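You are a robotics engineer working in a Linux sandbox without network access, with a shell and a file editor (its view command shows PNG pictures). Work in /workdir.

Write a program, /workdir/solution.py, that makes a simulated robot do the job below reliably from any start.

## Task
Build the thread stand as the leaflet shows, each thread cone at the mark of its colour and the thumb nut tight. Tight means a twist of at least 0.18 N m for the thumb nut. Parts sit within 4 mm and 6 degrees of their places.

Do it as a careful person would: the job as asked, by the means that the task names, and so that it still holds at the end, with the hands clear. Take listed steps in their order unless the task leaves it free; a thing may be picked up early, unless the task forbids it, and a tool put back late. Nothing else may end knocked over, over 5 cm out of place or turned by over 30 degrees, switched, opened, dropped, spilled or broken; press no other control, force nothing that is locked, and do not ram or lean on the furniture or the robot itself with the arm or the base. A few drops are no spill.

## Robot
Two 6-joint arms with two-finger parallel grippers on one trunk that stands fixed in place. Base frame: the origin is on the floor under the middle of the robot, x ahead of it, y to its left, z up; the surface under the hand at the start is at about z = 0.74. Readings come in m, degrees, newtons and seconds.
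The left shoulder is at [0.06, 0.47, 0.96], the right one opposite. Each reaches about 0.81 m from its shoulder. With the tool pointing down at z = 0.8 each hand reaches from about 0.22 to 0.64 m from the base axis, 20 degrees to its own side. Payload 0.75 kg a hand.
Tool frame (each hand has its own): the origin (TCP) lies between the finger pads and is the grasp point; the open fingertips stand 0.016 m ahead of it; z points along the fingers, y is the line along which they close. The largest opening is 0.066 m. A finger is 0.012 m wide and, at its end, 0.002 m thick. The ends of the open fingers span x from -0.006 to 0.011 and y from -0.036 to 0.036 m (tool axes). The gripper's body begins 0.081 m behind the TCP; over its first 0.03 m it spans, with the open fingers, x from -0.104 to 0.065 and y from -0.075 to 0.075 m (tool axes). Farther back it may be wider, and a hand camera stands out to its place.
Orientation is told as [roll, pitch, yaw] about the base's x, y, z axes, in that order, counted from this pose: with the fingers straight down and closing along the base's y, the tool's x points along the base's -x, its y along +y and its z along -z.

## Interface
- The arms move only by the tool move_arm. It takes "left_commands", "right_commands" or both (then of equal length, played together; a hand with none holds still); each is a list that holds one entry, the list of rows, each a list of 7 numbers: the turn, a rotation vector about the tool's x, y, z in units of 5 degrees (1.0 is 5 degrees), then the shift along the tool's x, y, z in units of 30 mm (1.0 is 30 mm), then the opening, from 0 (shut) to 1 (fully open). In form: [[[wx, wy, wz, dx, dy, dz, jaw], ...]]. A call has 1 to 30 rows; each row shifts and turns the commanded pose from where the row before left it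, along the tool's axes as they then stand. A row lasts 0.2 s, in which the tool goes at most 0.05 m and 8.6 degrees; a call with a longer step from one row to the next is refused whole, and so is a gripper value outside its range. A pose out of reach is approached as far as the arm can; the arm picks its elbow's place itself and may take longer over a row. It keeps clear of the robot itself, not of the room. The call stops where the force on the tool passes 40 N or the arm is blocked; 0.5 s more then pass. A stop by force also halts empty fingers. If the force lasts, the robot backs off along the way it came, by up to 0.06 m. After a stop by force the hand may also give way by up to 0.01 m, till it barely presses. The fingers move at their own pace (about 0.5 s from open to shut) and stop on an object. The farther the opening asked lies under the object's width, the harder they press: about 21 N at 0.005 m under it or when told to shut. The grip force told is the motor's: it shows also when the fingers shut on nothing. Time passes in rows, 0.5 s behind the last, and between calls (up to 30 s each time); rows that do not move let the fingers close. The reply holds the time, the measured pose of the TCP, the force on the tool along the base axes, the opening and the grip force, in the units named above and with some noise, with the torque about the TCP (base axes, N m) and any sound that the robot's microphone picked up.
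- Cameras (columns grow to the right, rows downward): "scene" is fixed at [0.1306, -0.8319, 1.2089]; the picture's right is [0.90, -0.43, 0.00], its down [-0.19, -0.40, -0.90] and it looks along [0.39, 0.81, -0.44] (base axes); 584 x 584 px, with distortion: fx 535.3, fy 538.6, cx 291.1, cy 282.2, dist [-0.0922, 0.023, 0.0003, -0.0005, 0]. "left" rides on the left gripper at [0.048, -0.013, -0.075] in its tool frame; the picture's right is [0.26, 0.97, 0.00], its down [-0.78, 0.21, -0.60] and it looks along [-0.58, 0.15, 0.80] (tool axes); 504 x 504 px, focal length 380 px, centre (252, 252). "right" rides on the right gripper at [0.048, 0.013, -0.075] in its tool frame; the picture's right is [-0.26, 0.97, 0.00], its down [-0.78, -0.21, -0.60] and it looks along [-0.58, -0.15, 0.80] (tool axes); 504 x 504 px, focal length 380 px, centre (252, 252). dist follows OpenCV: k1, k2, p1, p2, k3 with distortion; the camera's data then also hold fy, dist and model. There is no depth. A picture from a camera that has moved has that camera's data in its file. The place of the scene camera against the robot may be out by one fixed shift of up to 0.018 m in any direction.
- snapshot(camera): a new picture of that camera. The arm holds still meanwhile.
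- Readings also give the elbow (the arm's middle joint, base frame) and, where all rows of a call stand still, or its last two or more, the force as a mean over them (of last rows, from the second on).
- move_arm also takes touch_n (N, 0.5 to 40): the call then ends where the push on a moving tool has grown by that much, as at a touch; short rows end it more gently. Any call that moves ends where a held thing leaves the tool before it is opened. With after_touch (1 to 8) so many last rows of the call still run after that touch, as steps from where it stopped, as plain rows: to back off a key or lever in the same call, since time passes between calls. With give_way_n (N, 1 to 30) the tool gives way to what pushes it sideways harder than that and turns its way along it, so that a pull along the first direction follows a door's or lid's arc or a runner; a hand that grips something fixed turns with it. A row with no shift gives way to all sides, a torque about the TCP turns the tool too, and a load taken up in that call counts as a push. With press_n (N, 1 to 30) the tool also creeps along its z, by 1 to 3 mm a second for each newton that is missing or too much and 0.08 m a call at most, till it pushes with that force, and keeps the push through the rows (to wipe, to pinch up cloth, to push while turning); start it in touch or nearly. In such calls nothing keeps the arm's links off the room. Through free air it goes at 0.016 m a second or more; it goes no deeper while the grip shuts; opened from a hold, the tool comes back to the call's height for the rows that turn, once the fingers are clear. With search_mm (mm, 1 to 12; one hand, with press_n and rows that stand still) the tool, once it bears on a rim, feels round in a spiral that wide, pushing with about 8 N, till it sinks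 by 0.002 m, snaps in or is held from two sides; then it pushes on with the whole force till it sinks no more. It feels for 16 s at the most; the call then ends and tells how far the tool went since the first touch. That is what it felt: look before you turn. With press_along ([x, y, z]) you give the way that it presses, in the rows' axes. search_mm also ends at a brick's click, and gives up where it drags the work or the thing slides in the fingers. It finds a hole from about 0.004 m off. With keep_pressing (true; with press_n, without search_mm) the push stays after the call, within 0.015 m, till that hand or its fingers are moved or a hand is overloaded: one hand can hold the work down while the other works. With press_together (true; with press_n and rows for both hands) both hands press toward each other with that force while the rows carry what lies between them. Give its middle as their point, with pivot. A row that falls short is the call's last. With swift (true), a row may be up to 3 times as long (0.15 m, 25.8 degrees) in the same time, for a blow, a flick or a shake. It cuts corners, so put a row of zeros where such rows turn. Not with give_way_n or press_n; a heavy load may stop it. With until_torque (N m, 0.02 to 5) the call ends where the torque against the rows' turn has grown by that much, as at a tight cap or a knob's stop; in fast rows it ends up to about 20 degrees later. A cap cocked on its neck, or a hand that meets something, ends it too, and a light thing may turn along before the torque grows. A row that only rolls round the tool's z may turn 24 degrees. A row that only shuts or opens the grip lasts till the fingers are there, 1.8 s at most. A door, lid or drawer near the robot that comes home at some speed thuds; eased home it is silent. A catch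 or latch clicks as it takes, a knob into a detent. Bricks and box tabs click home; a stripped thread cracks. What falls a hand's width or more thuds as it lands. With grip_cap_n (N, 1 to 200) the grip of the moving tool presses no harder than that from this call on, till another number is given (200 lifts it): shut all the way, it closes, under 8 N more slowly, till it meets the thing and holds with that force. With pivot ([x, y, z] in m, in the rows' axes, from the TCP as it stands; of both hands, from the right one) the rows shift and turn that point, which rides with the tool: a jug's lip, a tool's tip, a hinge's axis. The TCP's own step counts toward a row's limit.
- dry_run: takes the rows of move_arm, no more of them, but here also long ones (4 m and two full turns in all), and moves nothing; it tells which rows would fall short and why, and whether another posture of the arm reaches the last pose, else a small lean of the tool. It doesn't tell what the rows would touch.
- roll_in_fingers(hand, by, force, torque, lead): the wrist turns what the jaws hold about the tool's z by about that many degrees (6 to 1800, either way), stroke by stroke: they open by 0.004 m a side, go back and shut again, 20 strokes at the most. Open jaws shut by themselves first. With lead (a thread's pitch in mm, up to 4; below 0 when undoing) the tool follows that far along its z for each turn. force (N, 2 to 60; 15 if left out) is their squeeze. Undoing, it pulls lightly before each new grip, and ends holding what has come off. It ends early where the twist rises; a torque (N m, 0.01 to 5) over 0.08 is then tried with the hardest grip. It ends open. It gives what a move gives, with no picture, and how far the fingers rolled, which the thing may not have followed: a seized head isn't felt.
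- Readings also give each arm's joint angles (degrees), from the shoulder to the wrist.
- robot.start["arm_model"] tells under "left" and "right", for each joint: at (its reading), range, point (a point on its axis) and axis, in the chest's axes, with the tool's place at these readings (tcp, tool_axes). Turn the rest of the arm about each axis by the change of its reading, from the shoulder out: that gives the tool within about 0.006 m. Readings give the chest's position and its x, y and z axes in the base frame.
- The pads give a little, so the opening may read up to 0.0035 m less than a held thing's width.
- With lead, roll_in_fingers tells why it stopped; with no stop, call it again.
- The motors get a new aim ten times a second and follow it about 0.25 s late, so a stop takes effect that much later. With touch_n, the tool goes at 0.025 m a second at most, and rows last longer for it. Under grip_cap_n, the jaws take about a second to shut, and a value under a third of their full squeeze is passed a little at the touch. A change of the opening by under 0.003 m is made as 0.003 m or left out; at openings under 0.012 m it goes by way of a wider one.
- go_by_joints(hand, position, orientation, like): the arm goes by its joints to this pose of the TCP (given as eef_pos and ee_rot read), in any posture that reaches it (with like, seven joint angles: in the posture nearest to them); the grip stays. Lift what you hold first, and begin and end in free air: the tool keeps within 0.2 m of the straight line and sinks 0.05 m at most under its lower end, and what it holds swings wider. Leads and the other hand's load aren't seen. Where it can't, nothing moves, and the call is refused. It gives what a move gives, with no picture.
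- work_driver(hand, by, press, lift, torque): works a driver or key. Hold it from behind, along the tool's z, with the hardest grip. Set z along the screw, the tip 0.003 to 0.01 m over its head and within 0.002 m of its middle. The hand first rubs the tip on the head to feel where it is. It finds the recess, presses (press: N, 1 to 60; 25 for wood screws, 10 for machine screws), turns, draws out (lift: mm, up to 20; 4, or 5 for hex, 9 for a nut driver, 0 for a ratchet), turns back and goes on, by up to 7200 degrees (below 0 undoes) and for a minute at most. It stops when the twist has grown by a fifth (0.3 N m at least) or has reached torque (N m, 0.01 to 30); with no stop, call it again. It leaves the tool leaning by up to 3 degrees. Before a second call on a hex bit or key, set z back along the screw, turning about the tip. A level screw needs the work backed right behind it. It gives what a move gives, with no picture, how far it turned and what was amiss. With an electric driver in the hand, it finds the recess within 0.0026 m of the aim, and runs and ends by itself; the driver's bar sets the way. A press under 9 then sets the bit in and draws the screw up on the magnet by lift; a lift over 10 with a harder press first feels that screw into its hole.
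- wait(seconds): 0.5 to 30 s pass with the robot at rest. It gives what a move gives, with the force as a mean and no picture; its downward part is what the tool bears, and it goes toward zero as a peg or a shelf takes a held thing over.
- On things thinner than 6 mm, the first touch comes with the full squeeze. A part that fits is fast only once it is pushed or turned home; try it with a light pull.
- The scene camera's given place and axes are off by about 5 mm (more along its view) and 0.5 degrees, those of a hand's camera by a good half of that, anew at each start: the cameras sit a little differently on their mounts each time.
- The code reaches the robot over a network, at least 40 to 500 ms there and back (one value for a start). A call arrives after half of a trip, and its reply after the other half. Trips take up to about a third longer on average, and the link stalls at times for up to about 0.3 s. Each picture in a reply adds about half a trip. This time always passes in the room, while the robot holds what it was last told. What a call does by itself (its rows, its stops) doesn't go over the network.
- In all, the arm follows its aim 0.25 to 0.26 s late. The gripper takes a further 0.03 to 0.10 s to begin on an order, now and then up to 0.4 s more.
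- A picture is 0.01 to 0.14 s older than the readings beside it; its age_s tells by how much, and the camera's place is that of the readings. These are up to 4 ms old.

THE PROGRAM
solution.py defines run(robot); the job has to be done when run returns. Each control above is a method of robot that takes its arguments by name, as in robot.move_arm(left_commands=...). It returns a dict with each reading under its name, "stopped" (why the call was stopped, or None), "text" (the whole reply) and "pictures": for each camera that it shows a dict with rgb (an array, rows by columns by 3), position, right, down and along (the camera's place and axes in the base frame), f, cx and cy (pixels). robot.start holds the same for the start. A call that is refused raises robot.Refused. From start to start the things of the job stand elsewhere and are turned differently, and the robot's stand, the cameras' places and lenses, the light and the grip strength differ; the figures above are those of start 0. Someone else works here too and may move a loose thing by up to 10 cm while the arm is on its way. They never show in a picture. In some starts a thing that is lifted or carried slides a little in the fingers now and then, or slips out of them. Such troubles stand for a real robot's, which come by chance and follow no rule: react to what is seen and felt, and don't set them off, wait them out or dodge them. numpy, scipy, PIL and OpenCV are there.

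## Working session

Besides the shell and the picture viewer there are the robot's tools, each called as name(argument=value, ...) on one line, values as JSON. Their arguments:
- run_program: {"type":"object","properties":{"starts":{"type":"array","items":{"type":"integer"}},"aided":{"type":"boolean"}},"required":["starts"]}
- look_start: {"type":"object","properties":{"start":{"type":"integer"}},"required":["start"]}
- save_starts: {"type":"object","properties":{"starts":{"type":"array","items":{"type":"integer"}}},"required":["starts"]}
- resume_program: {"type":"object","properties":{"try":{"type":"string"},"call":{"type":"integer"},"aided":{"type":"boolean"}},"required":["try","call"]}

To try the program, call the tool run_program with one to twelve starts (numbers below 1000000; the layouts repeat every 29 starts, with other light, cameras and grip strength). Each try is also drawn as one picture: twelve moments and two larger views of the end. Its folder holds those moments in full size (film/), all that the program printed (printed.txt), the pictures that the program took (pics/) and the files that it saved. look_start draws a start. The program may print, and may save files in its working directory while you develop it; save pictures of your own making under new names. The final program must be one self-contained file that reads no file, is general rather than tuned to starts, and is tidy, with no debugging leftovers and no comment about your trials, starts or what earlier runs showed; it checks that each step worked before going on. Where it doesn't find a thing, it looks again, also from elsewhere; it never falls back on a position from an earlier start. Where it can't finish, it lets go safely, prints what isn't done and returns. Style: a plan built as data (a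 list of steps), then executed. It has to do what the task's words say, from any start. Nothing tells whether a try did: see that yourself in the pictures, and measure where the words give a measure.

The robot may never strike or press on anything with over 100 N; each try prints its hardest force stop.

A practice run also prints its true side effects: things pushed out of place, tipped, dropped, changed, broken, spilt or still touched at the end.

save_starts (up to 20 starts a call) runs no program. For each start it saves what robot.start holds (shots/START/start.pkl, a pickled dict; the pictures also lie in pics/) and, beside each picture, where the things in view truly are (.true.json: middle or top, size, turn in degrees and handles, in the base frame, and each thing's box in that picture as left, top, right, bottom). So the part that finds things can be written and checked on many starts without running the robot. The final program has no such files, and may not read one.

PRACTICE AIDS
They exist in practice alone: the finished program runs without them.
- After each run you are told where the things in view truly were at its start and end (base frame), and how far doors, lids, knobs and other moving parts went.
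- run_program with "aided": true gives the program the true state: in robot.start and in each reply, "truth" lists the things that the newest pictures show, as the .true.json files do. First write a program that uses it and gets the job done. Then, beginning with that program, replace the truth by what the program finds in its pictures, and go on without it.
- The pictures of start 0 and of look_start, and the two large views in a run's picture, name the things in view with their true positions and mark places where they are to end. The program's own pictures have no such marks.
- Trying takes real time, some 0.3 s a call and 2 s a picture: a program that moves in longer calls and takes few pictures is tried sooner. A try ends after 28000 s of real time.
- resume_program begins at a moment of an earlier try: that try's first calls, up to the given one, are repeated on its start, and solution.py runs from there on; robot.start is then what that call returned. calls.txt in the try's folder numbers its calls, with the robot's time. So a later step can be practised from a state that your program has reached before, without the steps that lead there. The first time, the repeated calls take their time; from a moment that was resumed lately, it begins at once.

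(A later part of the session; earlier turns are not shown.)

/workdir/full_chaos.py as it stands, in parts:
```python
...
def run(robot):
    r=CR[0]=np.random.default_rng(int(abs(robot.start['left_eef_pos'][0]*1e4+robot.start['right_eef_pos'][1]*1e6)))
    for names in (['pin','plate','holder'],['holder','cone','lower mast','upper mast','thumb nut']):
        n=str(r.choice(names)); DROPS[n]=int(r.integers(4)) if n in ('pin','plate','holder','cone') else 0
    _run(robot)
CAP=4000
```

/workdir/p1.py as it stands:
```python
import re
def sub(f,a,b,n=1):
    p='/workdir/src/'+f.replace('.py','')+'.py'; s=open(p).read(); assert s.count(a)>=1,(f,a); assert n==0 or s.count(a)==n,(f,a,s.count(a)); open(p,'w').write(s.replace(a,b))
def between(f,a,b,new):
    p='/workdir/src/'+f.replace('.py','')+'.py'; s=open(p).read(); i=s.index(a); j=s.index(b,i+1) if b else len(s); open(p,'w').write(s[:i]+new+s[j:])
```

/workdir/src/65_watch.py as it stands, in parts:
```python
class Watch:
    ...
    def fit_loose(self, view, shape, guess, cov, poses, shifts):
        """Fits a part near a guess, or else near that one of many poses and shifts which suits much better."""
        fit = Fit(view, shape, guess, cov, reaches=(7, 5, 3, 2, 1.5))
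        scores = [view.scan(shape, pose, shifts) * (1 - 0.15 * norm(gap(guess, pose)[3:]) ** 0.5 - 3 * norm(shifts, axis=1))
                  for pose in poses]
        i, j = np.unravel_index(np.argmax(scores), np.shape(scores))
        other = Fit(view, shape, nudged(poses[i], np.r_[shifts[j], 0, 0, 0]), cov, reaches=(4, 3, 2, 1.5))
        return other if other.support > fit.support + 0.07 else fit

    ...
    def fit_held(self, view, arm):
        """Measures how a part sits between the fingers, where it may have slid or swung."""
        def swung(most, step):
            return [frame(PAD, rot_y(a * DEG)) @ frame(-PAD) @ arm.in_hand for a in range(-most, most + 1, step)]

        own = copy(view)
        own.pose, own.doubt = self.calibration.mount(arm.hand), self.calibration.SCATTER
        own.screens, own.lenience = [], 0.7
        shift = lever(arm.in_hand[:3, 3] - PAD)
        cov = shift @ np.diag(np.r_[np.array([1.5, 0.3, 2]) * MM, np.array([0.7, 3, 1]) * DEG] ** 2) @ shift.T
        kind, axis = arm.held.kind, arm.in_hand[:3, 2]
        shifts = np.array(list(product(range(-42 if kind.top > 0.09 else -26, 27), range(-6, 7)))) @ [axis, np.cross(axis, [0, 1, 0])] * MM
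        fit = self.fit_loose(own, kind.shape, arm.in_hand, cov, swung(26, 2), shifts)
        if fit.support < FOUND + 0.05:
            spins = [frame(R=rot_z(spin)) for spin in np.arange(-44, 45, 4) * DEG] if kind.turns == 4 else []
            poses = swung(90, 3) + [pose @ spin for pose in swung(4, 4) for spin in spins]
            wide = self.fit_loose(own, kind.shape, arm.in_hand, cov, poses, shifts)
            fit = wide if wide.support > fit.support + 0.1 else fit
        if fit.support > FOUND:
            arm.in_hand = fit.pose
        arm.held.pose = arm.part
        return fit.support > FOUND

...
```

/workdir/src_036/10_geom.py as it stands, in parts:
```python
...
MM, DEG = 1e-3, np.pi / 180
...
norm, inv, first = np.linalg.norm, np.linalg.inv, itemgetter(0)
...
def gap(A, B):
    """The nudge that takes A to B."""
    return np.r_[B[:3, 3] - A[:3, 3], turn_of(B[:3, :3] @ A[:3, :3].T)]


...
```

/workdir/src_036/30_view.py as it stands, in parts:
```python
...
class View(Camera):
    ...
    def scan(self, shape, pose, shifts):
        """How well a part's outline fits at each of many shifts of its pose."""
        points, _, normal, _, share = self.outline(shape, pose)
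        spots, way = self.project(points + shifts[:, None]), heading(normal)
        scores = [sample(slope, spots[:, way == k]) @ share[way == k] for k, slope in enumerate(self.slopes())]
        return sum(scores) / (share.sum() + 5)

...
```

```bash
cd /workdir && cat src/30_view.py src/40_calib.py
```

```text
# ------------------------------------------------------------------ pictures

def ramp(x, low, high):
    return np.clip((x - low) / (high - low), 0, 1)


def packed(image, dtype=np.uint8):
    """An image of values from 0 to 1, as whole numbers."""
    return np.round(image * np.iinfo(dtype).max).astype(dtype)


def sample(image, uv):
    """Values of a packed image at pixel positions."""
    flat = uv.reshape(-1, 1, 2).astype(np.float32)
    parts = [cv2.remap(image, flat[i:i + 30000], None, cv2.INTER_LINEAR,
                       borderMode=cv2.BORDER_REPLICATE) for i in range(0, len(flat), 30000)]
    values = np.concatenate(parts or [np.zeros(0)]).astype(np.float32) / np.iinfo(image.dtype).max
    return values.reshape(uv.shape[:-1] + image.shape[2:])


def heading(normal):
    """The nearest of eight directions in a picture."""
    return np.round(np.arctan2(normal[:, 1], normal[:, 0]) / np.pi * 8).astype(int) % 8


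class Camera:
    """A hand's camera at some pose, and what is known to block its sight."""

    def __init__(self, pose, blind, screens=()):
        self.pose, self.blind, self.screens = pose, blind, screens
        self.focal, self.centre = FOCAL, (SIZE - 1) / 2

    def project(self, points):
        q = (points - self.pose[:3, 3]) @ self.pose[:3, :3]
        return q[..., :2] / np.maximum(q[..., 2:], 1e-3) * self.focal + self.centre

    def ray(self, uv):
        xy = (np.asarray(uv, float) - self.centre) / self.focal
        return unit(np.concatenate([xy, np.ones_like(xy[..., :1])], -1) @ self.pose[:3, :3].T)

    def at_height(self, uv, z):
        ray, eye = self.ray(uv), self.pose[:3, 3]
        return eye + ray * (z - eye[2]) / np.minimum(ray[..., 2:], -1e-3)

    def frames(self, points):
        """Whether points lie in the picture, and clear of the fingers."""
        uv = self.project(points)
        col, row = np.clip(np.round(uv), 0, SIZE - 1).astype(int).T
        return ((uv > 4) & (uv < SIZE - 5)).all(-1) & ~self.blind[row, col]

    def shows(self, points):
        inside = self.frames(points)
        for shape, pose in self.screens:
            back = inv(pose)
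            inside[inside] = ~shape.hides(carry(back, self.pose[:3, 3]), carry(back, points[inside]))
        return inside

    def covers(self, points):
        """How well it shows points on the table, from 0 to 1."""
        sight = self.pose[:3, 3] - points
        return self.shows(points) * ramp(unit(sight)[:, 2], 0.4, 0.7) * ramp(norm(sight, axis=1), 0.6, 0.4)

    def outline(self, shape, pose):
        """Visible edge points of a part: places, pixels, outward normals, paints, shares."""
        index = shape.seen_from(carry(inv(pose), self.pose[:3, 3]))
        points = carry(pose, shape.data[index, :3])
        keep = self.shows(points)
        index, points = index[keep], points[keep]
        uv = self.project(points)
        along, out = (self.project(points + 1e-4 * shape.data[index, i:i + 3] @ pose[:3, :3].T) - uv
                      for i in (3, 12))
        normal = unit(along[:, ::-1] * [1, -1])
        normal *= np.where((normal * out).sum(1) < 0, -1, 1)[:, None]
        share = np.minimum(norm(along, axis=1) / 1e-4 * shape.data[index, 17] / 4, 1)
        return points, uv, normal, shape.paint[index], share


class View(Camera):
    """A picture, taken at some motor angles."""

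    def __init__(self, picture, hand, motors, blind):
        super().__init__(None, blind)
        self.hand, self.motors, self.doubt, self.maps = hand, motors, None, {}
        self.focal, self.centre = picture['f'], np.array([picture['cx'], picture['cy']]) - 0.5
        self.image = packed(cv2.GaussianBlur(picture['rgb'] / np.float32(255), (0, 0), 0.6), np.uint16)
        self.lenience = 0.15                      # the worth of an edge that has the wrong colour
        self.exposure, self.gains = np.log(125), np.ones(3, np.float32)
        light, warm, green = self.tones()
        wood = (abs(warm - 0.6) < 0.32) & (abs(green - 0.04) < 0.12) & (light > 4) & ~blind
        if wood.sum() > 5000:                     # the table's wood sets the exposure and the colour balance
            warm, green = np.median(warm[wood]) - 0.65, np.median(green[wood]) - 0.04
            self.exposure, self.gains = np.median(light[wood]), np.float32(np.exp([-warm / 2, -green, warm / 2]))

    @property
    def rgb(self):
        return self.image * (self.gains / 257)

    def tones(self):
        """Brightness, red against blue, and green against both, on a log scale."""
        rgb = self.rgb + 4
        r, g, b = cv2.split(cv2.log(rgb))
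        return cv2.log(sum(cv2.split(rgb)) / 3), r - b, g - (r + b) / 2

    def paint(self, name):
        """A packed map of how much each pixel looks like the named surface."""
        if name not in self.maps:
            light, warm, green = self.tones()
            light, plain = light - self.exposure, ramp(abs(green), 0.22, 0.14)

            def tinted(hue, span, depth):
                r, g, b = cv2.split(self.rgb)
                off = wrap(np.arctan2(3 ** 0.5 * (g - b), 2 * r - g - b) / DEG - hue, 360)
                most = np.maximum(np.maximum(r, g), b)
                full = (most - np.minimum(np.minimum(r, g), b)) / (most + 8)
                return ramp(abs(off), 1.2 * span, 0.8 * span) * ramp(full, depth - 0.08, depth + 0.08)

            self.maps[name] = packed({
                'black': lambda: ramp(light, -0.6, -0.95) * ramp(abs(warm), 0.8, 0.55),
                'grey': lambda: ramp(warm, 0.33, 0.18) * ramp(warm, -0.7, -0.5) * plain,
                'white': lambda: ramp(abs(warm - 0.15), 0.38, 0.24) * ramp(light, -0.6, -0.25) * plain,
                'wood': lambda: ramp(abs(warm - 0.7), 0.42, 0.3) * plain,
                'table': lambda: ramp(abs(warm - 0.7), 0.42, 0.3) * ramp(light, -0.75, -0.5) * plain,
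                'blue': lambda: tinted(-125, 16, 0.38),
                'green': lambda: tinted(93, 30, 0.42),
                'red': lambda: tinted(-2, 10, 0.38),
                'orange': lambda: tinted(15, 7, 0.64),
            }[name]())
        return self.maps[name]

    def profiles(self, uv, normal, paint, reach):
        """Edge strength along each normal, in half pixels from -reach to reach."""
        steps = np.arange(-2 * reach - 1, 2 * reach + 2) / 2
        spots = uv[:, None] + steps[:, None] * normal[:, None]
        tangent = normal[:, None, ::-1] * [1, -1]
        colour = sum(sample(self.image, spots + k * tangent) for k in (-1, 0, 1)) * (255 / 3)
        level = colour.mean(2)[:, 1:-1]
        slope = norm(colour[:, 2:] - colour[:, :-2], axis=2)
        strength = slope / (level + 25)
        fits = np.ones_like(strength)
        for name in set(paint) - {'any'}:
            mine = paint == name
            fits[mine] = sample(self.paint(name), spots[mine, 1:-1] - 2 * normal[mine, None])
        return steps[1:-1], slope, strength / (strength + 0.07) * (self.lenience + (1 - self.lenience) * fits)

    def edges(self, uv, normal, paint, reach):
        """Offset to the best edge near each outline point, and its worth."""
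        steps, slope, worth = self.profiles(uv, normal, paint, int(np.ceil(reach)) + 1)
        peak = (slope[:, 1:-1] >= slope[:, :-2]) & (slope[:, 1:-1] > slope[:, 2:])
        score = peak * worth[:, 1:-1] * np.exp(-0.5 * (steps[1:-1] / reach) ** 2)
        rows, best = np.arange(len(uv)), score.argmax(1) + 1
        a, b, c = (slope[rows, best + k] for k in (-1, 0, 1))
        offset = steps[best] + np.clip(0.25 * (c - a) / np.maximum(2 * b - a - c, 1e-6), -0.3, 0.3)
        return offset, np.where(score.max(1) > 0, worth[rows, best], 0)

    def slopes(self):
        """Edge strength across each of eight directions."""
        if 'slopes' not in self.maps:
            soft = cv2.GaussianBlur(self.rgb, (0, 0), 0.8)
            dx, dy = (cv2.Sobel(soft, -1, i, 1 - i, scale=1 / 8) for i in (1, 0))
            xx, xy, yy = (dx * dx).sum(2), (dx * dy).sum(2), (dy * dy).sum(2)
            level, maps = soft.mean(2) + 25, []
            for a in np.arange(8) * np.pi / 8:
                c, s = float(np.cos(a)), float(np.sin(a))
                across = np.maximum(c * c * xx + 2 * c * s * xy + s * s * yy, 0)
                strength = np.sqrt(across) / level
                aligned = (across / (xx + yy + 1e-6)) ** 2
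                maps.append(packed(strength / (strength + 0.05) * aligned * ~self.blind))
            self.maps['slopes'] = maps
        return self.maps['slopes']

    def scan(self, shape, pose, shifts):
        """How well a part's outline fits at each of many shifts of its pose."""
        points, _, normal, _, share = self.outline(shape, pose)
        spots, way = self.project(points + shifts[:, None]), heading(normal)
        scores = [sample(slope, spots[:, way == k]) @ share[way == k] for k, slope in enumerate(self.slopes())]
        return sum(scores) / (share.sum() + 5)

    def sweep(self, shape, pose, reach, blur=1.2, level=True):
        """The pose shifted (level, or across the sight) to where its outline fits best, and how well."""
        points, uv, normal, paint, share = self.outline(shape, pose)
        if len(uv) < 8:
            return pose, 0.0
        pad, total = reach + 3, np.zeros((2 * reach + 1,) * 2, np.float32)
        slopes = [np.pad(m, pad) for m in self.slopes()]
        paints = {name: np.pad(self.paint(name) * np.float32(0.85 / 255) + 0.15, pad) for name in set(paint) - {'any'}}
        edge_at, paint_at = (np.round(spots).astype(int) + 3 for spots in (uv, uv - 2 * normal))
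        for (u, v), (i, j), k, name, w in zip(edge_at, paint_at, heading(normal), paint, share):
            n = len(total)
            edge = slopes[k][v:v + n, u:u + n] * np.float32(w / 255)
            total += edge * paints[name][j:j + n, i:i + n] if name in paints else edge
        total = cv2.GaussianBlur(total / share.sum(), (0, 0), blur)
        offsets = np.arange(-reach, reach + 1)
        total *= 1 - 0.15 * (offsets[:, None] ** 2 + offsets ** 2) / reach ** 2
        row, col = np.unravel_index(total.argmax(), total.shape)
        middle, eye = points.mean(0), self.pose[:3, 3]
        pixel = self.project(middle) + [col - reach, row - reach]
        place = self.at_height(pixel, middle[2]) if level else eye + self.ray(pixel) * norm(middle - eye)
        return nudged(pose, np.r_[place - middle, 0, 0, 0]), float(total.max())


class Fit:
    """A part's pose as fitted to one picture."""

    def __init__(self, view, shape, guess, cov, start=None, reaches=(5, 3, 2, 1.5, 1.2)):
        shift = lever(guess[:3, 3] - view.pose[:3, 3])
        prior = inv(cov + shift @ view.doubt @ shift.T)
        self.pose = guess if start is None else start
        self.support, self.count, self.info = 0.0, 0.0, np.zeros((6, 6))
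        for reach in reaches:
            points, uv, normal, paint, share = view.outline(shape, self.pose)
            if len(uv) < 8:
                self.support = 0.0
                break
            offset, worth = view.edges(uv, normal, paint, reach)
            grad = np.stack([((view.project(points + 1e-5 * e) - uv) * normal).sum(1) / 1e-5
                             for e in np.eye(3)], 1)
            J = np.c_[grad, np.cross(points - self.pose[:3, 3], grad)]
            pull, step = prior @ gap(self.pose, guess), np.zeros(6)
            for scale in (reach, reach / 2, reach / 3, reach / 3):
                weight = share * worth ** 2 / (1 + ((offset - J @ step) / scale) ** 2) ** 2
                self.info = J.T @ (J * weight[:, None])
                step = np.linalg.solve(self.info + prior, J.T @ (weight * offset) + pull)
            self.pose = nudged(self.pose, step)
            hit = (abs(offset - J @ step) < 1.0) * ramp(worth, 0.2, 0.45)
            self.support, self.count = float(hit @ share / share.sum()), float(hit @ share)
        self.view, self.cov = view, inv(self.info + prior)
        moved = gap(guess, self.pose)
        self.surprise = float(np.sqrt(moved @ prior @ moved))


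# ------------------------------------------------------------------ calibration

def finger_shape():
    shape = Shape(0.8)
    for wedge in finger_hulls(FULL_OPENING)[::2]:
        shape.hull(wedge / MM, 'black')
    keep = shape.data[:, 2] > -0.036
    shape.data, shape.paint = shape.data[keep], shape.paint[keep]
    return shape


class Calibration:
    """Where the hands and their cameras truly are, learnt from pictures of the base and the fingers.

    Each arm has 17 unknowns: six joint offsets, the shift and lean of its foot, its camera's seat.
    Each place at which the base was seen adds three: x, y and yaw.
    """

    DEVIATION = np.r_[np.array([1.5, 0.6, 0.6, 3, 2, 2]) * DEG, [2.5 * MM] * 3, [0.25 * DEG] * 2,
                      [3.5 * MM] * 3, [0.2 * DEG] * 3]
    SPAN = {'left': np.arange(17), 'right': np.arange(17, 34)}
    SCATTER = spread(0.25, 0.25, 0.05, 0.05)

    def __init__(self):
        self.x, self.cov = np.zeros(34), np.diag(np.tile(self.DEVIATION, 2) ** 2)
        self.sightings, self.seats = [], {hand: [] for hand in SIDE}

    def foot(self, hand):
        ideal = frame(shoulder(hand))
        return nudged(ideal, np.r_[self.x[self.SPAN[hand][6:11]], 0]) @ inv(ideal)

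    def mount(self, hand):
        return nudged(camera_mount(hand), self.x[self.SPAN[hand][11:]])

    def tool(self, hand, motors):
        return self.foot(hand) @ forward(hand, motors + self.x[self.SPAN[hand][:6]])[0]

    def motors(self, hand, tool):
        return joints_for(hand, inv(self.foot(hand)) @ tool) - self.x[self.SPAN[hand][:6]]

    def camera(self, hand, motors):
        """The camera's pose at these motor angles, and how it hangs on the unknowns."""
        tool, foot, span = self.tool(hand, motors), self.foot(hand), self.SPAN[hand]
        pose, H = tool @ self.mount(hand), np.zeros((6, len(self.x)))
        joints = np.kron(np.eye(2), foot[:3, :3]) @ jacobian(hand, motors + self.x[span[:6]])
        H[:, span] = np.c_[lever(pose[:3, 3] - tool[:3, 3]) @ joints,
                           lever(pose[:3, 3] - carry(foot, shoulder(hand)))[:, :5], np.kron(np.eye(2), tool[:3, :3])]
        return pose, H

    def doubt(self, hand, q):
        H = self.camera(hand, q)[1]
        return H @ self.cov @ H.T + self.SCATTER

    def place(self, view):
        """Gives a hand's picture the camera pose that is best known by now."""
        view.pose, view.doubt = self.camera(view.hand, view.motors)[0], self.doubt(view.hand, view.motors)
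        return view

    def base(self, first=-3):
        x, y, yaw = self.x[first:][:3]
        return frame([x, y, TABLE], rot_z(yaw))

    def new_place(self, pose):
        self.x = np.r_[self.x, pose[:2, 3], yaw_of(pose)]
        self.cov = np.pad(self.cov, (0, 3))
        self.cov[-3:, -3:] = np.diag([0.05, 0.05, 0.1]) ** 2

    def misfit(self, hand, q, seen, info, first):
        """One sighting's residual, its slope and its noise."""
        camera, H = self.camera(hand, q)
        base = camera @ seen
        shift = lever(base[:3, 3] - camera[:3, 3])
        H = -shift @ H
        H[[0, 1, 5], [first, first + 1, first + 2]] = 1
        return gap(self.base(first), base), H, inv(info + inv(spread(50, 50, 30, 30))) + shift @ self.SCATTER @ shift.T

    def add(self, hand, q, fit):
        sighting = (hand, q, inv(fit.view.pose) @ fit.pose, fit.info)
        if self.sightings:
            residual, H, noise = self.misfit(*sighting, len(self.x) - 3)
        if not self.sightings or residual @ np.linalg.solve(H @ self.cov @ H.T + noise, residual) > 120:
            self.new_place(fit.pose)
        self.sightings.append((*sighting, len(self.x) - 3))
        self.solve()

    def add_fingers(self, view):
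        """Measures the camera's seat from the outline of the open fingers."""
        hand, view, shape = view.hand, copy(view), finger_shape()
        view.pose, view.doubt = camera_mount(hand), spread(4, 4, 0.25, 0.25)
        view.blind, view.maps = np.zeros_like(view.blind), {}
        points, _, normal = (values[::3] for values in view.outline(shape, np.eye(4))[:3])
        shifts = np.array(list(product(range(-8, 9), range(-8, 9), range(-17, 18)))) @ view.pose[:3, :3].T * MM
        spots = view.project(points + shifts[:, None])
        inside, outside = (sample(view.paint('black'), spots + side * normal).mean(1) for side in (-4, 4))
        start = frame(shifts[np.argmax(inside - outside)])
        fit = Fit(view, shape, np.eye(4), np.zeros((6, 6)), start, (6, 5, 4, 3, 2, 1.5))
        if fit.support > 0.6:
            self.seats[hand].append(gap(view.pose, inv(fit.pose) @ view.pose))
            self.solve()

    def solve(self):
        extra = len(self.x) - 34
        for _ in range(3):
            info = np.diag(np.r_[np.tile(self.DEVIATION, 2) ** -2, np.ones(extra)])
            pull = info @ np.r_[-self.x[:34], np.zeros(extra)]
            for hand, seats in self.seats.items():
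                if seats:
                    part = self.SPAN[hand][11:]
                    weight = 1 / np.diag(spread(0.35, 0.5, 0.15, 0.15))
                    info[part, part] += weight
                    pull[part] += weight * (np.median(seats, 0) - self.x[part])
            for sighting in self.sightings:
                residual, H, noise = self.misfit(*sighting)
                weight = inv(noise + H @ self.cov @ H.T)
                weight = inv(noise) / (1 + residual @ weight @ residual / 30)
                info += H.T @ weight @ H
                pull += H.T @ weight @ residual
            self.x = self.x + np.linalg.solve(info, pull)
        self.cov = inv(info)
```

```bash
cd /workdir && cat src/60_find.py src/85_drag.py; awk 'length>120{print FILENAME":"FNR": "length}' src/*.py
```

```text
# ------------------------------------------------------------------ finding things

ON_TABLE = spread(10, 1.0, 0.3, 8)
FOUND, SURE = 0.55, 0.68     # shares of a part's edges that have to show where they are expected
PITCH = 3 * MM


def locate(view, shape, guess, off=12 * MM, cov=ON_TABLE):
    """Fits a part that is expected within `off` of a guess."""
    reach = int(np.clip(off * view.focal / norm(view.pose[:3, 3] - guess[:3, 3]), 6, 60))
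    return Fit(view, shape, guess, cov, view.sweep(shape, guess, reach)[0])


def in_steps(kind, poses):
    """Poses of a slender part, turned on by small steps if it is square."""
    return [pose @ frame(R=rot_z(yaw)) for pose in poses for yaw in np.arange(kind.turns or 1) * np.pi / 8]


def best_views(views, shape, pose):
    """Up to three pictures that show most of a part."""
    sizes = [view.outline(shape, pose)[4].sum() for view in views]
    return [views[i] for i in np.argsort(sizes)[::-1][:3] if sizes[i] > max(14, 0.45 * max(sizes))]


def agreement(views, shape, pose):
    return float(np.mean(sorted(Fit(view, shape, pose, spread(2, 1, 0.3, 1)).support for view in views)[-2:]))


def evidence(views, shape, pose):
    """How many more of a part's edges the pictures show than they miss."""
    fits = [Fit(view, shape, pose, spread(2, 1, 0.3, 1)) for view in views]
    return sum(2 * fit.count - fit.view.outline(shape, fit.pose)[4].sum() for fit in fits)


def colour_votes(views, points):
    """How much of each of the cones' colours the pictures show at some points."""
    return sum(np.array([sample(view.paint(colour), view.project(points[view.shows(points)])).sum()
                         for colour in COLOURS]) for view in views)


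def confirm(views, shape, guess, off=12 * MM):
    """Fits a part that rests on the table; gives the support that it has in the pictures, and its pose."""
    views = best_views(views, shape, guess)
    if not views:
        return 0.0, guess
    best = max((locate(view, shape, guess, off) for view in views), key=lambda fit: fit.count * fit.support)
    return agreement(views, shape, best.pose), best.pose


def triangulate(views, shape, guess):
    """The same for a part that may lean on something: each picture narrows down what the last left open."""
    views, slides = best_views(views, shape, guess), np.arange(-30, 31)[:, None] * MM
    if not views:
        return 0.0, guess
    fit = locate(views[0], shape, guess, 8 * MM, spread(8, 7, 8, 8))
    if len(views) == 1:                           # worth a closer look at best
        return min(fit.support, FOUND), fit.pose
    for view in views[1:] + views[:1]:
        fit = Fit(view, shape, fit.pose, fit.cov + spread(0.3, 0.3, 0.3, 0.3), reaches=(8, 5, 3, 2, 1.5))
    scores = sum(view.scan(shape, fit.pose, slides * fit.pose[:3, 2]) for view in views)
    fit.pose = fit.pose @ frame(slides[scores.argmax()] * UP)
    for view in views:
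        fit = Fit(view, shape, fit.pose, fit.cov + spread(0.5, 0.5, 0.5, 0.5))
    return agreement(views, shape, fit.pose), fit.pose


def fit_fallen(views, kind, guess):
    """Fits a part that fell. One that lies is taken to lie flat on the table if the pictures allow that."""
    support, pose = triangulate(views, kind.shape, guess)
    pose, middle, rest = pose if kind.turns else laid(pose[:3, 3], pose[:3, 2]), UP * kind.top / 2, kind.rests[-1]
    if support > 0.4 and max(pose[2, 2], rest[2, 2]) < 0.5 and len(best_views(views, kind.shape, pose)) > 1:
        flat = frame(R=rot_z(np.arctan2(pose[1, 2], pose[0, 2]))) @ rest
        flat = confirm(views, kind.shape, frame([*(carry(pose, middle) - carry(flat, middle))[:2], TABLE]) @ flat)
        if flat[0] > support - 0.08 or carry(pose, kind.shape.data[:, :3])[:, 2].min() < TABLE - 3 * MM:
            return max(flat[0], support), flat[1]
    return support, pose


def unexplained(view, area):
    """A picture that is blind outside an area of the table, on the leaflet and along the edges of known things."""
    pixels = cells(np.arange(2, SIZE, 4), np.arange(2, SIZE, 4), 0)[:, 1::-1]
    points = view.at_height(pixels, TABLE + 0.035)
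    inside = view.shows(points) & ((points[:, :2] > area[0]) & (points[:, :2] < area[1])).all(1)
    for shape, pose in view.screens:
        if shape is KINDS['leaflet'].shape:
            inside &= clearance(np.c_[view.at_height(pixels, TABLE), 0 * inside], shape.solids_at(pose)) > 0.01
    blind = np.kron(~inside.reshape(SIZE // 4, -1), np.ones((4, 4), np.uint8))
    for shape, pose in view.screens:
        for uv in view.outline(shape, pose)[1]:
            cv2.circle(blind, np.int32(np.round(uv)), 3, 1, -1)
    rest = copy(view)
    rest.blind, rest.maps, rest.lenience = view.blind | (blind > 0), {}, 0.45
    return rest


def rods(view, kind, middle, count):
    """The ends, in pixels, of the likeliest pairs of lines that a slender part's shaft may have drawn."""
    steps = np.arange(-0.22, 0.22, MM)
    spots = view.project(cells(middle[0] + steps, middle[1] + steps, TABLE + 0.02)).reshape(len(steps), -1, 2)
    slopes = np.array([sample(slope, spots) for slope in view.slopes()]) * ((spots > 0) & (spots < SIZE)).all(2)
    side, (best, angles) = abs(kind.shape.data[0, :2]).max() / MM, np.zeros((2, *spots.shape[:2]), np.float32)
    x, y = np.ogrid[-50:51, -50:51]
    for angle in np.arange(90) * 2 * DEG:
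        c, s = np.cos(angle), np.sin(angle)
        drawn = (c * np.gradient(spots, axis=0) + s * np.gradient(spots, axis=1)).reshape(-1, 2)
        slope = np.take_along_axis(slopes, heading(drawn[:, ::-1] * [1, -1]).reshape(1, *best.shape), 0)[0]
        along = np.sign(47 - abs(x * c + y * s))
        lines = [np.float32(ramp(abs(y * c - x * s - offset), 1.8, 0.6) * along) for offset in (-side, side)]
        score = np.minimum(*(cv2.filter2D(slope, -1, line) for line in lines))
        angles[score > best], best = angle, np.maximum(score, best)
    for _ in range(count):
        i, j = np.unravel_index(best.argmax(), best.shape)
        cv2.circle(best, (int(j), int(i)), 25, 0, -1)
        centre = [middle[0] + steps[i], middle[1] + steps[j], TABLE + 0.02]
        yield view.project(centre + np.outer([-0.047, 0.047], rot_z(angles[i, j])[:, 0]))


def fallen_rods(views, kind):
    """Poses at which a slender part may lie, on the table or across what stands there."""
    slides = np.arange(-24, 25, 2)[:, None] * MM
    for view, others in [(view, [other for other in views if other is not view]) for view in views[-2:]]:
        for ends in rods(view, kind, view.at_height([SIZE / 2, SIZE / 3], TABLE), 3):
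            options = []
            for heights, order in product(product((5, 16, 26, 36), repeat=2), (1, -1) if kind.turns else (1,)):
                foot, head = (view.at_height(end, TABLE + h * MM) for end, h in zip(ends[::order], heights))
                pose = laid((foot + head) / 2 - 0.048 * unit(head - foot), head - foot)
                scores = sum(seer.scan(kind.shape, pose, slides * pose[:3, 2]) for seer in [view] + others[-3:])
                options.append((scores.max(), pose @ frame(slides[scores.argmax()] * UP)))
            yield max(options, key=first)[1]


def hunches(views, kind, area, count, rest=np.eye(4), yaws=None, solids=None):
    """Poses at which a map of the table, as drawn from the pictures, shows a part's colour and cross-section.

    `rest` is the part's pose over the table, before it is turned and shifted.
    """
    level = carry(rest, UP * kind.level * MM)[2]
    span = int(norm(carry(rest, kind.shape.data[:, :3])[:, :2], axis=1).max() / PITCH) + 5
    xs, ys = (np.arange(a - 5 * PITCH, b + 5 * PITCH, PITCH) for a, b in zip(*area))
    grid = cells(xs, ys, TABLE + level)
    total, seen = np.zeros((2, len(grid)))
    for view in views:
        framed = view.frames(grid)
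        sight = view.pose[:3, 3] - grid[framed]
        weight = ramp(unit(sight)[:, 2], 0.35, 0.7) / (sight ** 2).sum(1)
        total[framed] += weight * sample(view.paint(kind.paint), view.project(grid[framed]))
        seen[framed] += weight
    painted = ((total + 0.1) / (seen + 0.5)).reshape(len(xs), -1).astype(np.float32)
    if yaws is None:
        yaws = np.arange(0, 2 * np.pi / kind.turns, min(2 / span, 0.4)) if kind.turns else [0]
    offsets, scores = np.arange(-span, span + 1) * PITCH, []
    for yaw in yaws:
        spots = carry(inv(rest), cells(offsets, offsets, level) @ rot_z(yaw))
        away = clearance(np.c_[spots, np.zeros(len(spots))], solids or kind.shape.solids).reshape(len(offsets), -1)
        inside, ring = away <= 0, (away > 4 * MM) & (away < 12 * MM)
        scores.append(cv2.filter2D(painted, -1, np.float32(inside / inside.sum() - ring / ring.sum())))
    best, score, found = np.argmax(scores, 0), np.max(scores, 0), []
    score[:5] = score[-5:] = score[:, :5] = score[:, -5:] = 0
    while len(found) < count and score.max() > 0.12:
        i, j = np.unravel_index(score.argmax(), score.shape)
        found.append(frame([xs[i], ys[j], TABLE], rot_z(yaws[best[i, j]])) @ rest)
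        score[np.hypot(*np.ogrid[-i:len(xs) - i, -j:len(ys) - j]) < 7] = 0
    return found


def sketches(views, kind, area, count):
    """Poses at which edges that nothing known explains look like a round part, whatever their colour."""
    grid, found = cells(*(np.arange(a + 0.02, b, 0.04) for a, b in zip(*area)), TABLE), []
    shifts = cells(*[np.arange(-21, 22, 1.5) * MM] * 2, 0)
    for view in (unexplained(view, area) for view in views):
        for p in grid[view.covers(grid + UP * kind.level * MM) > 0.3]:
            scores = view.scan(kind.shape, frame(p), shifts)
            found.append((scores.max(), p + shifts[scores.argmax()]))
    while found and count:
        place, count = max(found, key=first)[1], count - 1
        found = [item for item in found if norm(item[1] - place) > 0.012]
        yield frame(place)


def fit_base(view, guess, reach=40):
    """Fits the base in a picture whose camera may still be off by some degrees."""
    shape, eye, axis, best = KINDS['base'].shape, view.pose[:3, 3], view.pose[:3, 2], None
    for depth, roll in [(d, r) for d in (0, -0.012, 0.012) for r in (0, -3, 3)]:
        start = nudged(frame(eye), np.r_[axis * depth, axis * roll * DEG]) @ frame(-eye) @ guess
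        start = view.sweep(shape, start, reach, 2, level=False)[0]
        fit = Fit(view, shape, guess, spread(30, 1, 0.1, 8), start, (8, 6, 5, 4, 3, 2, 1.5, 1.2, 1.2))
        if best is None or fit.support > best.support:
            best = fit
        if best.support > 0.82:
            break
    return best


def search_base(view):
    shape = KINDS['base'].shape
    grid = cells(np.arange(0.28, 0.7, 0.06), np.arange(-0.2, 0.33, 0.06), TABLE)
    grid = grid[view.frames(grid + 12 * MM * UP)]
    found = [view.sweep(shape, frame(p, rot_z(yaw * DEG)), 40, 2.5) for p in grid for yaw in range(-15, 16, 6)]
    found = [item for item in found if view.outline(shape, item[0])[4].sum() > 120]
    fits = [fit_base(view, pose, 12) for pose, _ in sorted(found, key=lambda item: -item[1])[:4]]
    return max(fits, key=lambda fit: fit.support, default=None)


def table_outline(views):
    """The corners of the rectangle in which the pictures show wood."""
    xs, ys = np.arange(0.1, 1.0, 0.004), np.arange(-0.75, 0.85, 0.004)
    grid = cells(xs, ys, TABLE)
    votes, seen = np.zeros(len(grid)), np.zeros(len(grid))
    for view in views:
        shown = view.frames(grid) & (unit(view.pose[:3, 3] - grid)[:, 2] > 0.4)
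        votes += shown * (sample(view.paint('table'), view.project(grid)) - 0.45)
        seen += shown
    wood = (votes / np.maximum(seen, 1)).reshape(len(xs), len(ys))

    def edge(values, profile, length):
        return values[np.argmax(np.convolve(profile, np.ones(round(length / 0.004)), 'valid'))] - 0.002

    front = edge(xs, wood[:, (abs(ys) > 0.2) & (abs(ys) < 0.5)].sum(1), TABLE_SIZE[0])
    right = edge(ys, wood[(xs > front) & (xs < front + TABLE_SIZE[0])].sum(0), TABLE_SIZE[1])
    return np.array([front, right]), np.array([front, right]) + TABLE_SIZE



class Hauler(Handler):
    """Slides the base, with both hands, to within the reach of both arms."""

    FRICTION = 16.5

    @staticmethod
    def way_between(a, b):
        return [nudged(a, gap(a, b) * t) for t in np.linspace(0, 1, int(norm(gap(a, b)[:3]) / 0.008) + 2)]

    def legs(self):
        """The ways that are left to go: toward the robot, and then sideways."""
        start, x = levelled(self.base.pose), self.goal[0, 3]
        corners = [start, frame([x, start[1, 3], TABLE]), self.goal]
        if abs(start[0, 3] - x) < 0.02:
            corners = corners[::2]
        return [self.way_between(a, b) for a, b in zip(corners, corners[1:]) if apart(a, b) > 0.014]

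    def grips_on_base(self, way):
        """For each hand, its pose on an outer boss in the base's frame, closing along the way if it can."""
        world, grips = self.world, {}
        skip = [thing for thing in world.things if thing.loose] + [self.base]
        heading, balls = unit(gap(way[0], way[-1])[:3]), body_balls(0.04)
        for hand, boss in zip(SIDE, BOSSES[::3]):
            options = []
            for tilt, side in product(TILTS[:-2], np.arange(-90, 91, 15) * DEG):
                tool = tool_pose(np.array([*boss, 24]) * MM, side, tilt) @ frame(-PAD)
                placed = carry_balls(tool, balls)
                own_side = (placed[:, 1] * SIDE[hand] - placed[:, 3]).min() > 0.02
                if own_side and clearance(placed, self.base.kind.shape.solids).min() > -1.5 * MM:
                    cost = max(self.planner.easiest(hand, [pose @ tool], HOVER, balls, skip).cost
                               for pose in way[::8] + way[-1:])
                    options.append((cost + 12 * (tool[:3, 0] @ heading / np.cos(tilt)) ** 2, tilt, side, tool))
            cost, _, _, grips[hand] = min(options)
            if cost == np.inf:
                raise Trouble(f'the {hand} hand cannot reach the base')
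        return grips

    def in_the_way(self, legs, grips):
        """The loose parts that the base or the hands would meet."""
        swept = [self.base.kind.shape.solids_at(pose)[0] for way in legs for pose in way[1:]]
        hands = np.concatenate([arm_balls(hand, joints_for(hand, pose @ tool), body_balls(0.045))
                                for way, tools in zip(legs, grips) for hand, tool in tools.items()
                                for pose in way[::2] + way[-1:]])
        return [thing for thing in self.world.things if thing.loose and (
            clearance(carry_balls(thing.pose, thing.kind.shape.balls(0)), swept).min() < 0.015
            or clearance(hands, self.world.solids_of([thing])).min() < 0.012)]

    def clear_way(self, legs, grips):
        keep_out = [Solid(pose, np.array([0.075, 0.175, 0.1]), False)
                    for way in legs for pose in way[::2] + way[-1:]]
        for _ in range(14):
            things = self.in_the_way(legs, grips)
            if not things:
                return
            self.set_aside([thing for thing in things if thing.kind.turns == 1] or things, keep_out)
        raise Trouble('the way of the base is not clear')

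    def take_boss(self, arm, grip):
        arm.renew()
        arm.jaw = 1.0
        self.world.go(arm, raised(self.base.pose @ grip, HOVER))
        if not self.watch.fit(arm.look(), self.base):
            self.base.lost = True
            raise Trouble('the base is not at its place')
        tool = self.base.pose @ grip
        arm.jaw = 0.04 / FULL_OPENING
        arm.settle(raised(tool, 0.6 * HOVER), PAD, 2 * MM, 5 * MM, 2 * DEG)
        arm.line(raised(tool, 3 * MM))
        arm.settle(tool, PAD, 1.5 * MM, 1.5 * MM, 1.5 * DEG, 4)
        arm.grip(0)
        if abs(arm.width - 0.0225) > 4 * MM:
            raise Trouble('the fingers missed the base')

    def move_both(self, aims):
        """Moves both arms together; tells whether they went all the way."""
        rows = {hand + '_commands': [arm.rows(aims[hand], 2)[0]] for hand, arm in self.arms.items()}
        reply = self.robot.move_arm(**rows)
        for hand, arm in self.arms.items():
            arm.note(reply, aims[hand][-1])
        return not reply['stopped']

    def drag(self, way):
        """Slides the base with both hands. The soft arms pull ahead by what friction holds back."""
        holds = {hand: inv(way[0]) @ arm.pose for hand, arm in self.arms.items()}
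        widths = np.array([arm.width for arm in self.arms.values()])
        pulls, extras = ({hand: np.zeros(6) for hand in SIDE} for _ in range(2))
        for k in list(range(1, len(way), 3)) + [len(way) - 1] * 2:
            poses, aims = (way[k:k + 3] + way[-1:] * 3)[:3], {}
            for hand, arm in self.arms.items():
                heading = unit((poses[-1] @ holds[hand] - way[k - 1] @ holds[hand])[:3, 3])
                pull = np.r_[self.FRICTION / 2 * heading, 0, 0, 0] + extras[hand]
                aims[hand] = arm.aims([joints_for(hand, pose @ holds[hand]) for pose in poses],
                                      np.linspace(pulls[hand], pull, 4)[1:])
                pulls[hand] = pull
            went = self.move_both(aims)
            for hand, arm in self.arms.items():
                J = jacobian(hand, arm.q)[:2]
                lag = (poses[-1] @ holds[hand] - arm.pose)[:2, 3]
                extras[hand][:2] = np.clip(extras[hand][:2] + 0.6 * np.linalg.solve(J / STIFFNESS @ J.T, lag), -10, 10)
            left, right = (carry(arm.pose, PAD) for arm in self.arms.values())
            row = frame([*(left + right)[:2] / 2, TABLE], rot_z(np.arctan2(*(left - right)[:2] * [-1, 1])))
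            self.world.shift(self.base, row @ frame([-BOSSES[0][0] * MM, 0, 0]))
            if not went:
                return
            if abs(widths - [arm.width for arm in self.arms.values()]).max() > 1.2 * MM:
                break
        self.move_both({hand: arm.aims([arm.q] * 4, np.linspace(pulls[hand], 0, 5)[1:])
                        for hand, arm in self.arms.items()})

    def release(self):
        low = [arm for arm in self.arms.values() if arm.pose[2, 3] < TABLE + 0.07]
        for arm in low:
            arm.grip(0.04)
        for arm in low:
            arm.line(raised(arm.pose, HOVER))
            arm.grip(FULL_OPENING)

    def bring_base(self):
        self.empty_hands()
        for _ in range(8):
            legs = self.legs()
            if not legs:
                break
            grips = [self.grips_on_base(way) for way in legs]
            self.clear_way(legs, grips)
            self.stand_clear()
            try:
                for hand, arm in self.arms.items():
                    self.take_boss(arm, grips[0][hand])
                self.drag(self.way_between(levelled(self.base.pose), legs[0][-1]))
            finally:
                self.release()
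            if not self.watch.fit(self.arms['right'].look(), self.base, 20 * MM):
                self.base.lost = True
                self.recover()
        for arm in self.arms.values():
            self.watch.calibrate(arm, 3)
src/65_watch.py:229: 124
src/65_watch.py:255: 139
```

```bash
cd /workdir && cat > p33.py <<'EOF'
from p1 import *
sub('65_watch','''        scores = [view.scan(shape, pose, shifts) * (1 - 0.15 * norm(gap(guess, pose)[3:]) ** 0.5 - 3 * norm(shifts, axis=1))
                  for pose in poses]
''','''        near = 1 - 3 * norm(shifts, axis=1)
        scores = [view.scan(shape, pose, shifts) * (near - 0.15 * norm(gap(guess, pose)[3:]) ** 0.5) for pose in poses]
''')
sub('65_watch','''        shifts = np.array(list(product(range(-42 if kind.top > 0.09 else -26, 27), range(-6, 7)))) @ [axis, np.cross(axis, [0, 1, 0])] * MM
''','''        steps = np.array(list(product(range(-42 if kind.top > 0.09 else -26, 27), range(-6, 7)))) * MM
        shifts = steps @ [axis, np.cross(axis, [0, 1, 0])]
''')
EOF
python p33.py; awk 'length>120{print FILENAME":"FNR": "length}' src/*.py; sleep 500; cat o1.txt o2.txt | cut -c1-200
```

```text
036_start58 OK 36s picks 23 steep [] []
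036_start59 OK 39s picks 25 steep [] []
036_start60 OK 40s picks 22 steep [] []
036_start61 OK 60s picks 24 steep [] []
036_start62 OK 39s picks 22 steep [] []
036_start63 OK 37s picks 23 steep [] []
035_start35 OK 42s picks 22 steep [] []
034_start36 OK 45s picks 24 steep [] []
034_start37 OK 76s picks 26 steep [] []
033_start9 OK 42s picks 24 steep [] []
035_start39 OK 55s picks 24 steep [] []
035_start44 OK 51s picks 26 steep [] []
035_start45 OK 49s picks 23 steep [] []
033_start17 OK 42s picks 22 steep [] []
035_start47 OK 47s picks 24 steep [] []
035_start48 OK 48s picks 26 steep [] []
033_start20 OK 57s picks 33 steep ['pin r 42 [ 683. -227.]'] ['PRINT cone 2: the orange cone cannot be brought to its place as it is held']
033_start21 OK 55s picks 27 steep [] ['PRINT holder 4: the holder cannot be brought to its place as it is held']
035_start51 OK 47s picks 24 steep [] []
036_start52 OK 72s picks 31 steep [] []
```

```bash
cd /workdir && while pgrep -f mock.py >/dev/null; do sleep 5; done; tail -n 4 o1.txt | cut -c1-200; tail -n 5 o2.txt | cut -c1-200
```

```text
034_start40 OK 57s picks 26 steep [] ['PRINT holder 4: the holder cannot be brought to its place as it is held']
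035_start41 OK 60s picks 23 steep [] []
033_start13 OK 78s picks 31 steep [] []
035_start43 OK 56s picks 23 steep ['holder l 42 [746. 366.]'] ['PRINT holder 1: no free way for the left arm']
036_start53 OK 67s picks 24 steep [] []
036_start54 OK 70s picks 26 steep [] []
036_start55 OK 46s picks 24 steep [] []
034_start56 OK 52s picks 26 steep [] ['PRINT holder 4: the holder cannot be brought to its place as it is held']
034_start57 OK 65s picks 26 steep [] []
```

```bash
cd /workdir && sed -e "s/for names in (\['pin','plate','holder'\],\['holder','cone','lower mast','upper mast','thumb nut'\])/for names in (['cone'],['pin','pin','lower mast','upper mast'])/" -e 's/^TRIES=5/TRIES=9/' -e 's/^CAP=4000/CAP=4500/' full_chaos.py > full_chaos2.py && grep -n "names in\|TRIES\|CAP" full_chaos2.py && cat mk.py && python mk.py full_chaos2.py && tail -n 22 solution.py | head -20; cp -r src src_038
```

```text
16:    if p is True and time.time()-T0>CAP: raise RuntimeError('dev time cap')
18:STOP=99; CAP=3200
19:TRIES=9
33:    for names in (['cone'],['pin','pin','lower mast','upper mast']):
36:CAP=4500
# python mk.py script.py [run state]...  -> solution.py
import sys,glob,base64,zlib,pickle
src=''.join(open(f).read() for f in sorted(glob.glob('/workdir/src/*.py')))
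st=[]
for r,n in zip(sys.argv[2::2],sys.argv[3::2]):
    f=glob.glob(f'/workdir/runs/{r}*/state_{n}.pkl')[0]; b=open(f,'rb').read(); st.append(base64.b64encode(zlib.compress(b)).decode()); print(f,'call',pickle.loads(b)['call'])
open('/workdir/solution.py','w').write(src+'\nSTATE=%r\n'%st+open('/workdir/rec.py').read()+open(sys.argv[1]).read())
compile(open('/workdir/solution.py').read(),'s','exec')
def t_cap(s,r,p):
    if p is True and time.time()-T0>CAP: raise RuntimeError('dev time cap')
trace(Arm,'look',t_cap)
STOP=99; CAP=3200
TRIES=9
_go=World.go; DROPS={}; CR=[None]
def go(s,arm,pose):
    n=arm.held and arm.held.kind.name.replace(arm.held.kind.paint+' cone','cone')
    if n in DROPS and arm.pose[2,3]<.93 and norm(gap(arm.pose,pose)[:2])>.06:
        DROPS[n]-=1
        if DROPS[n]<0:
            del DROPS[n]; path=s.route(arm,arm.eased(pose)); arm.follow(path[:1+int(CR[0].uniform(0,.55)*len(path))])
            log('PRINT INJECTED drop of',n,arm.part[:3,3]/MM); arm.grip(arm.width+.014); arm.grip(0); raise Trouble('dropped')
    return _go(s,arm,pose)
World.go=go
_run=run
def run(robot):
    r=CR[0]=np.random.default_rng(int(abs(robot.start['left_eef_pos'][0]*1e4+robot.start['right_eef_pos'][1]*1e6)))
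    for names in (['cone'],['pin','pin','lower mast','upper mast']):
        n=str(r.choice(names)); DROPS[n]=int(r.integers(4)) if n in ('pin','plate','holder','cone') else 0
```

run_program(starts=[89,90,64,65,66,67,68,69,70,71], aided=true)

```text
start 89: the simulator could not run this start; take another

start 90: the simulator could not run this start; take another

start 64: the simulator could not run this start; take another

start 65: the simulator could not run this start; take another

start 66: the simulator could not run this start; take another

start 67: the simulator could not run this start; take another

start 68: the simulator could not run this start; take another

start 69: the simulator could not run this start; take another

start 70: the simulator could not run this start; take another

start 71: the simulator could not run this start; take another
```

```bash
cd /workdir; ls -d runs/038* 2>/dev/null; for d in runs/038*; do ls $d | head -20 | tr '\n' ' '; echo; tail -n 2 $d/dev.txt 2>/dev/null | cut -c1-200; done; df -h /workdir /tmp; free -m; du -sh runs; ps aux --sort=-rss | head -5 | cut -c1-200
```

```text
runs/038_start64
runs/038_start65
runs/038_start66
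runs/038_start67
runs/038_start68
runs/038_start69
runs/038_start70
runs/038_start71
runs/038_start89
runs/038_start90
dev.txt pics printed.txt solution.py views.pkl 
[115] PRINT find the parts: not found: blue cone, orange cone, red cone, green cone
[227] PRINT find the parts: not found: blue cone, orange cone, red cone, green cone
dev.txt pics printed.txt solution.py views.pkl 
[119] PRINT find the parts: not found: blue cone, orange cone, red cone, green cone
[236] PRINT find the parts: not found: blue cone, orange cone, red cone, green cone
dev.txt pics printed.txt solution.py views.pkl 
[118] PRINT find the parts: not found: blue cone, orange cone, red cone, green cone
[234] PRINT find the parts: not found: blue cone, orange cone, red cone, green cone
dev.txt pics printed.txt solution.py views.pkl 
[117] PRINT find the parts: not found: blue cone, orange cone, red cone, green cone
[233] PRINT find the parts: not found: blue cone, orange cone, red cone, green cone
dev.txt pics printed.txt solution.py views.pkl 
[118] PRINT find the parts: not found: blue cone, orange cone, red cone, green cone
[230] PRINT find the parts: not found: blue cone, orange cone, red cone, green cone
dev.txt pics printed.txt solution.py views.pkl 
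[119] PRINT find the parts: not found: blue cone, orange cone, red cone, green cone
[231] PRINT find the parts: not found: blue cone, orange cone, red cone, green cone
dev.txt pics printed.txt solution.py views.pkl 
[115] PRINT find the parts: not found: blue cone, orange cone, red cone, green cone
[230] PRINT find the parts: not found: blue cone, orange cone, red cone, green cone
dev.txt pics printed.txt solution.py views.pkl 
[114] PRINT find the parts: not found: blue cone, orange cone, red cone, green cone
[227] PRINT find the parts: not found: blue cone, orange cone, red cone, green cone
dev.txt pics printed.txt solution.py views.pkl 
[118] PRINT find the parts: not found: blue cone, orange cone, red cone, green cone
[233] PRINT find the parts: not found: blue cone, orange cone, red cone, green cone
dev.txt pics printed.txt solution.py views.pkl 
[186] PRINT find the parts: not found: blue cone, orange cone, red cone, green cone
[279] PRINT find the parts: not found: blue cone, orange cone, red cone, green cone
Filesystem      Size  Used Avail Use% Mounted on
/dev/vda        252G  6.2G   76G   8% /
/dev/vda        252G  6.2G   76G   8% /
               total        used        free      shared  buff/cache   available
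Mem:            3984         381        3618          13         217        3603
Swap:              0           0           0
4.6G	runs
USER       PID %CPU %MEM    VSZ   RSS TTY      STAT START   TIME COMMAND
root         1  0.5  0.3  67636 15088 ?        S<Ll 06:08   5:31 /process_api --firecracker-init --addr 0.0.0.0:2024 --max-ws-buffer-size 32768 --block-local-connections --log-vsock-port 5002 --contro
agent    22761  0.0  0.1   7112  4228 ?        R    22:22   0:00 ps aux --sort=-rss
agent    22698  0.0  0.0   7696  3432 ?        S    22:22   0:00 sleep 30
```

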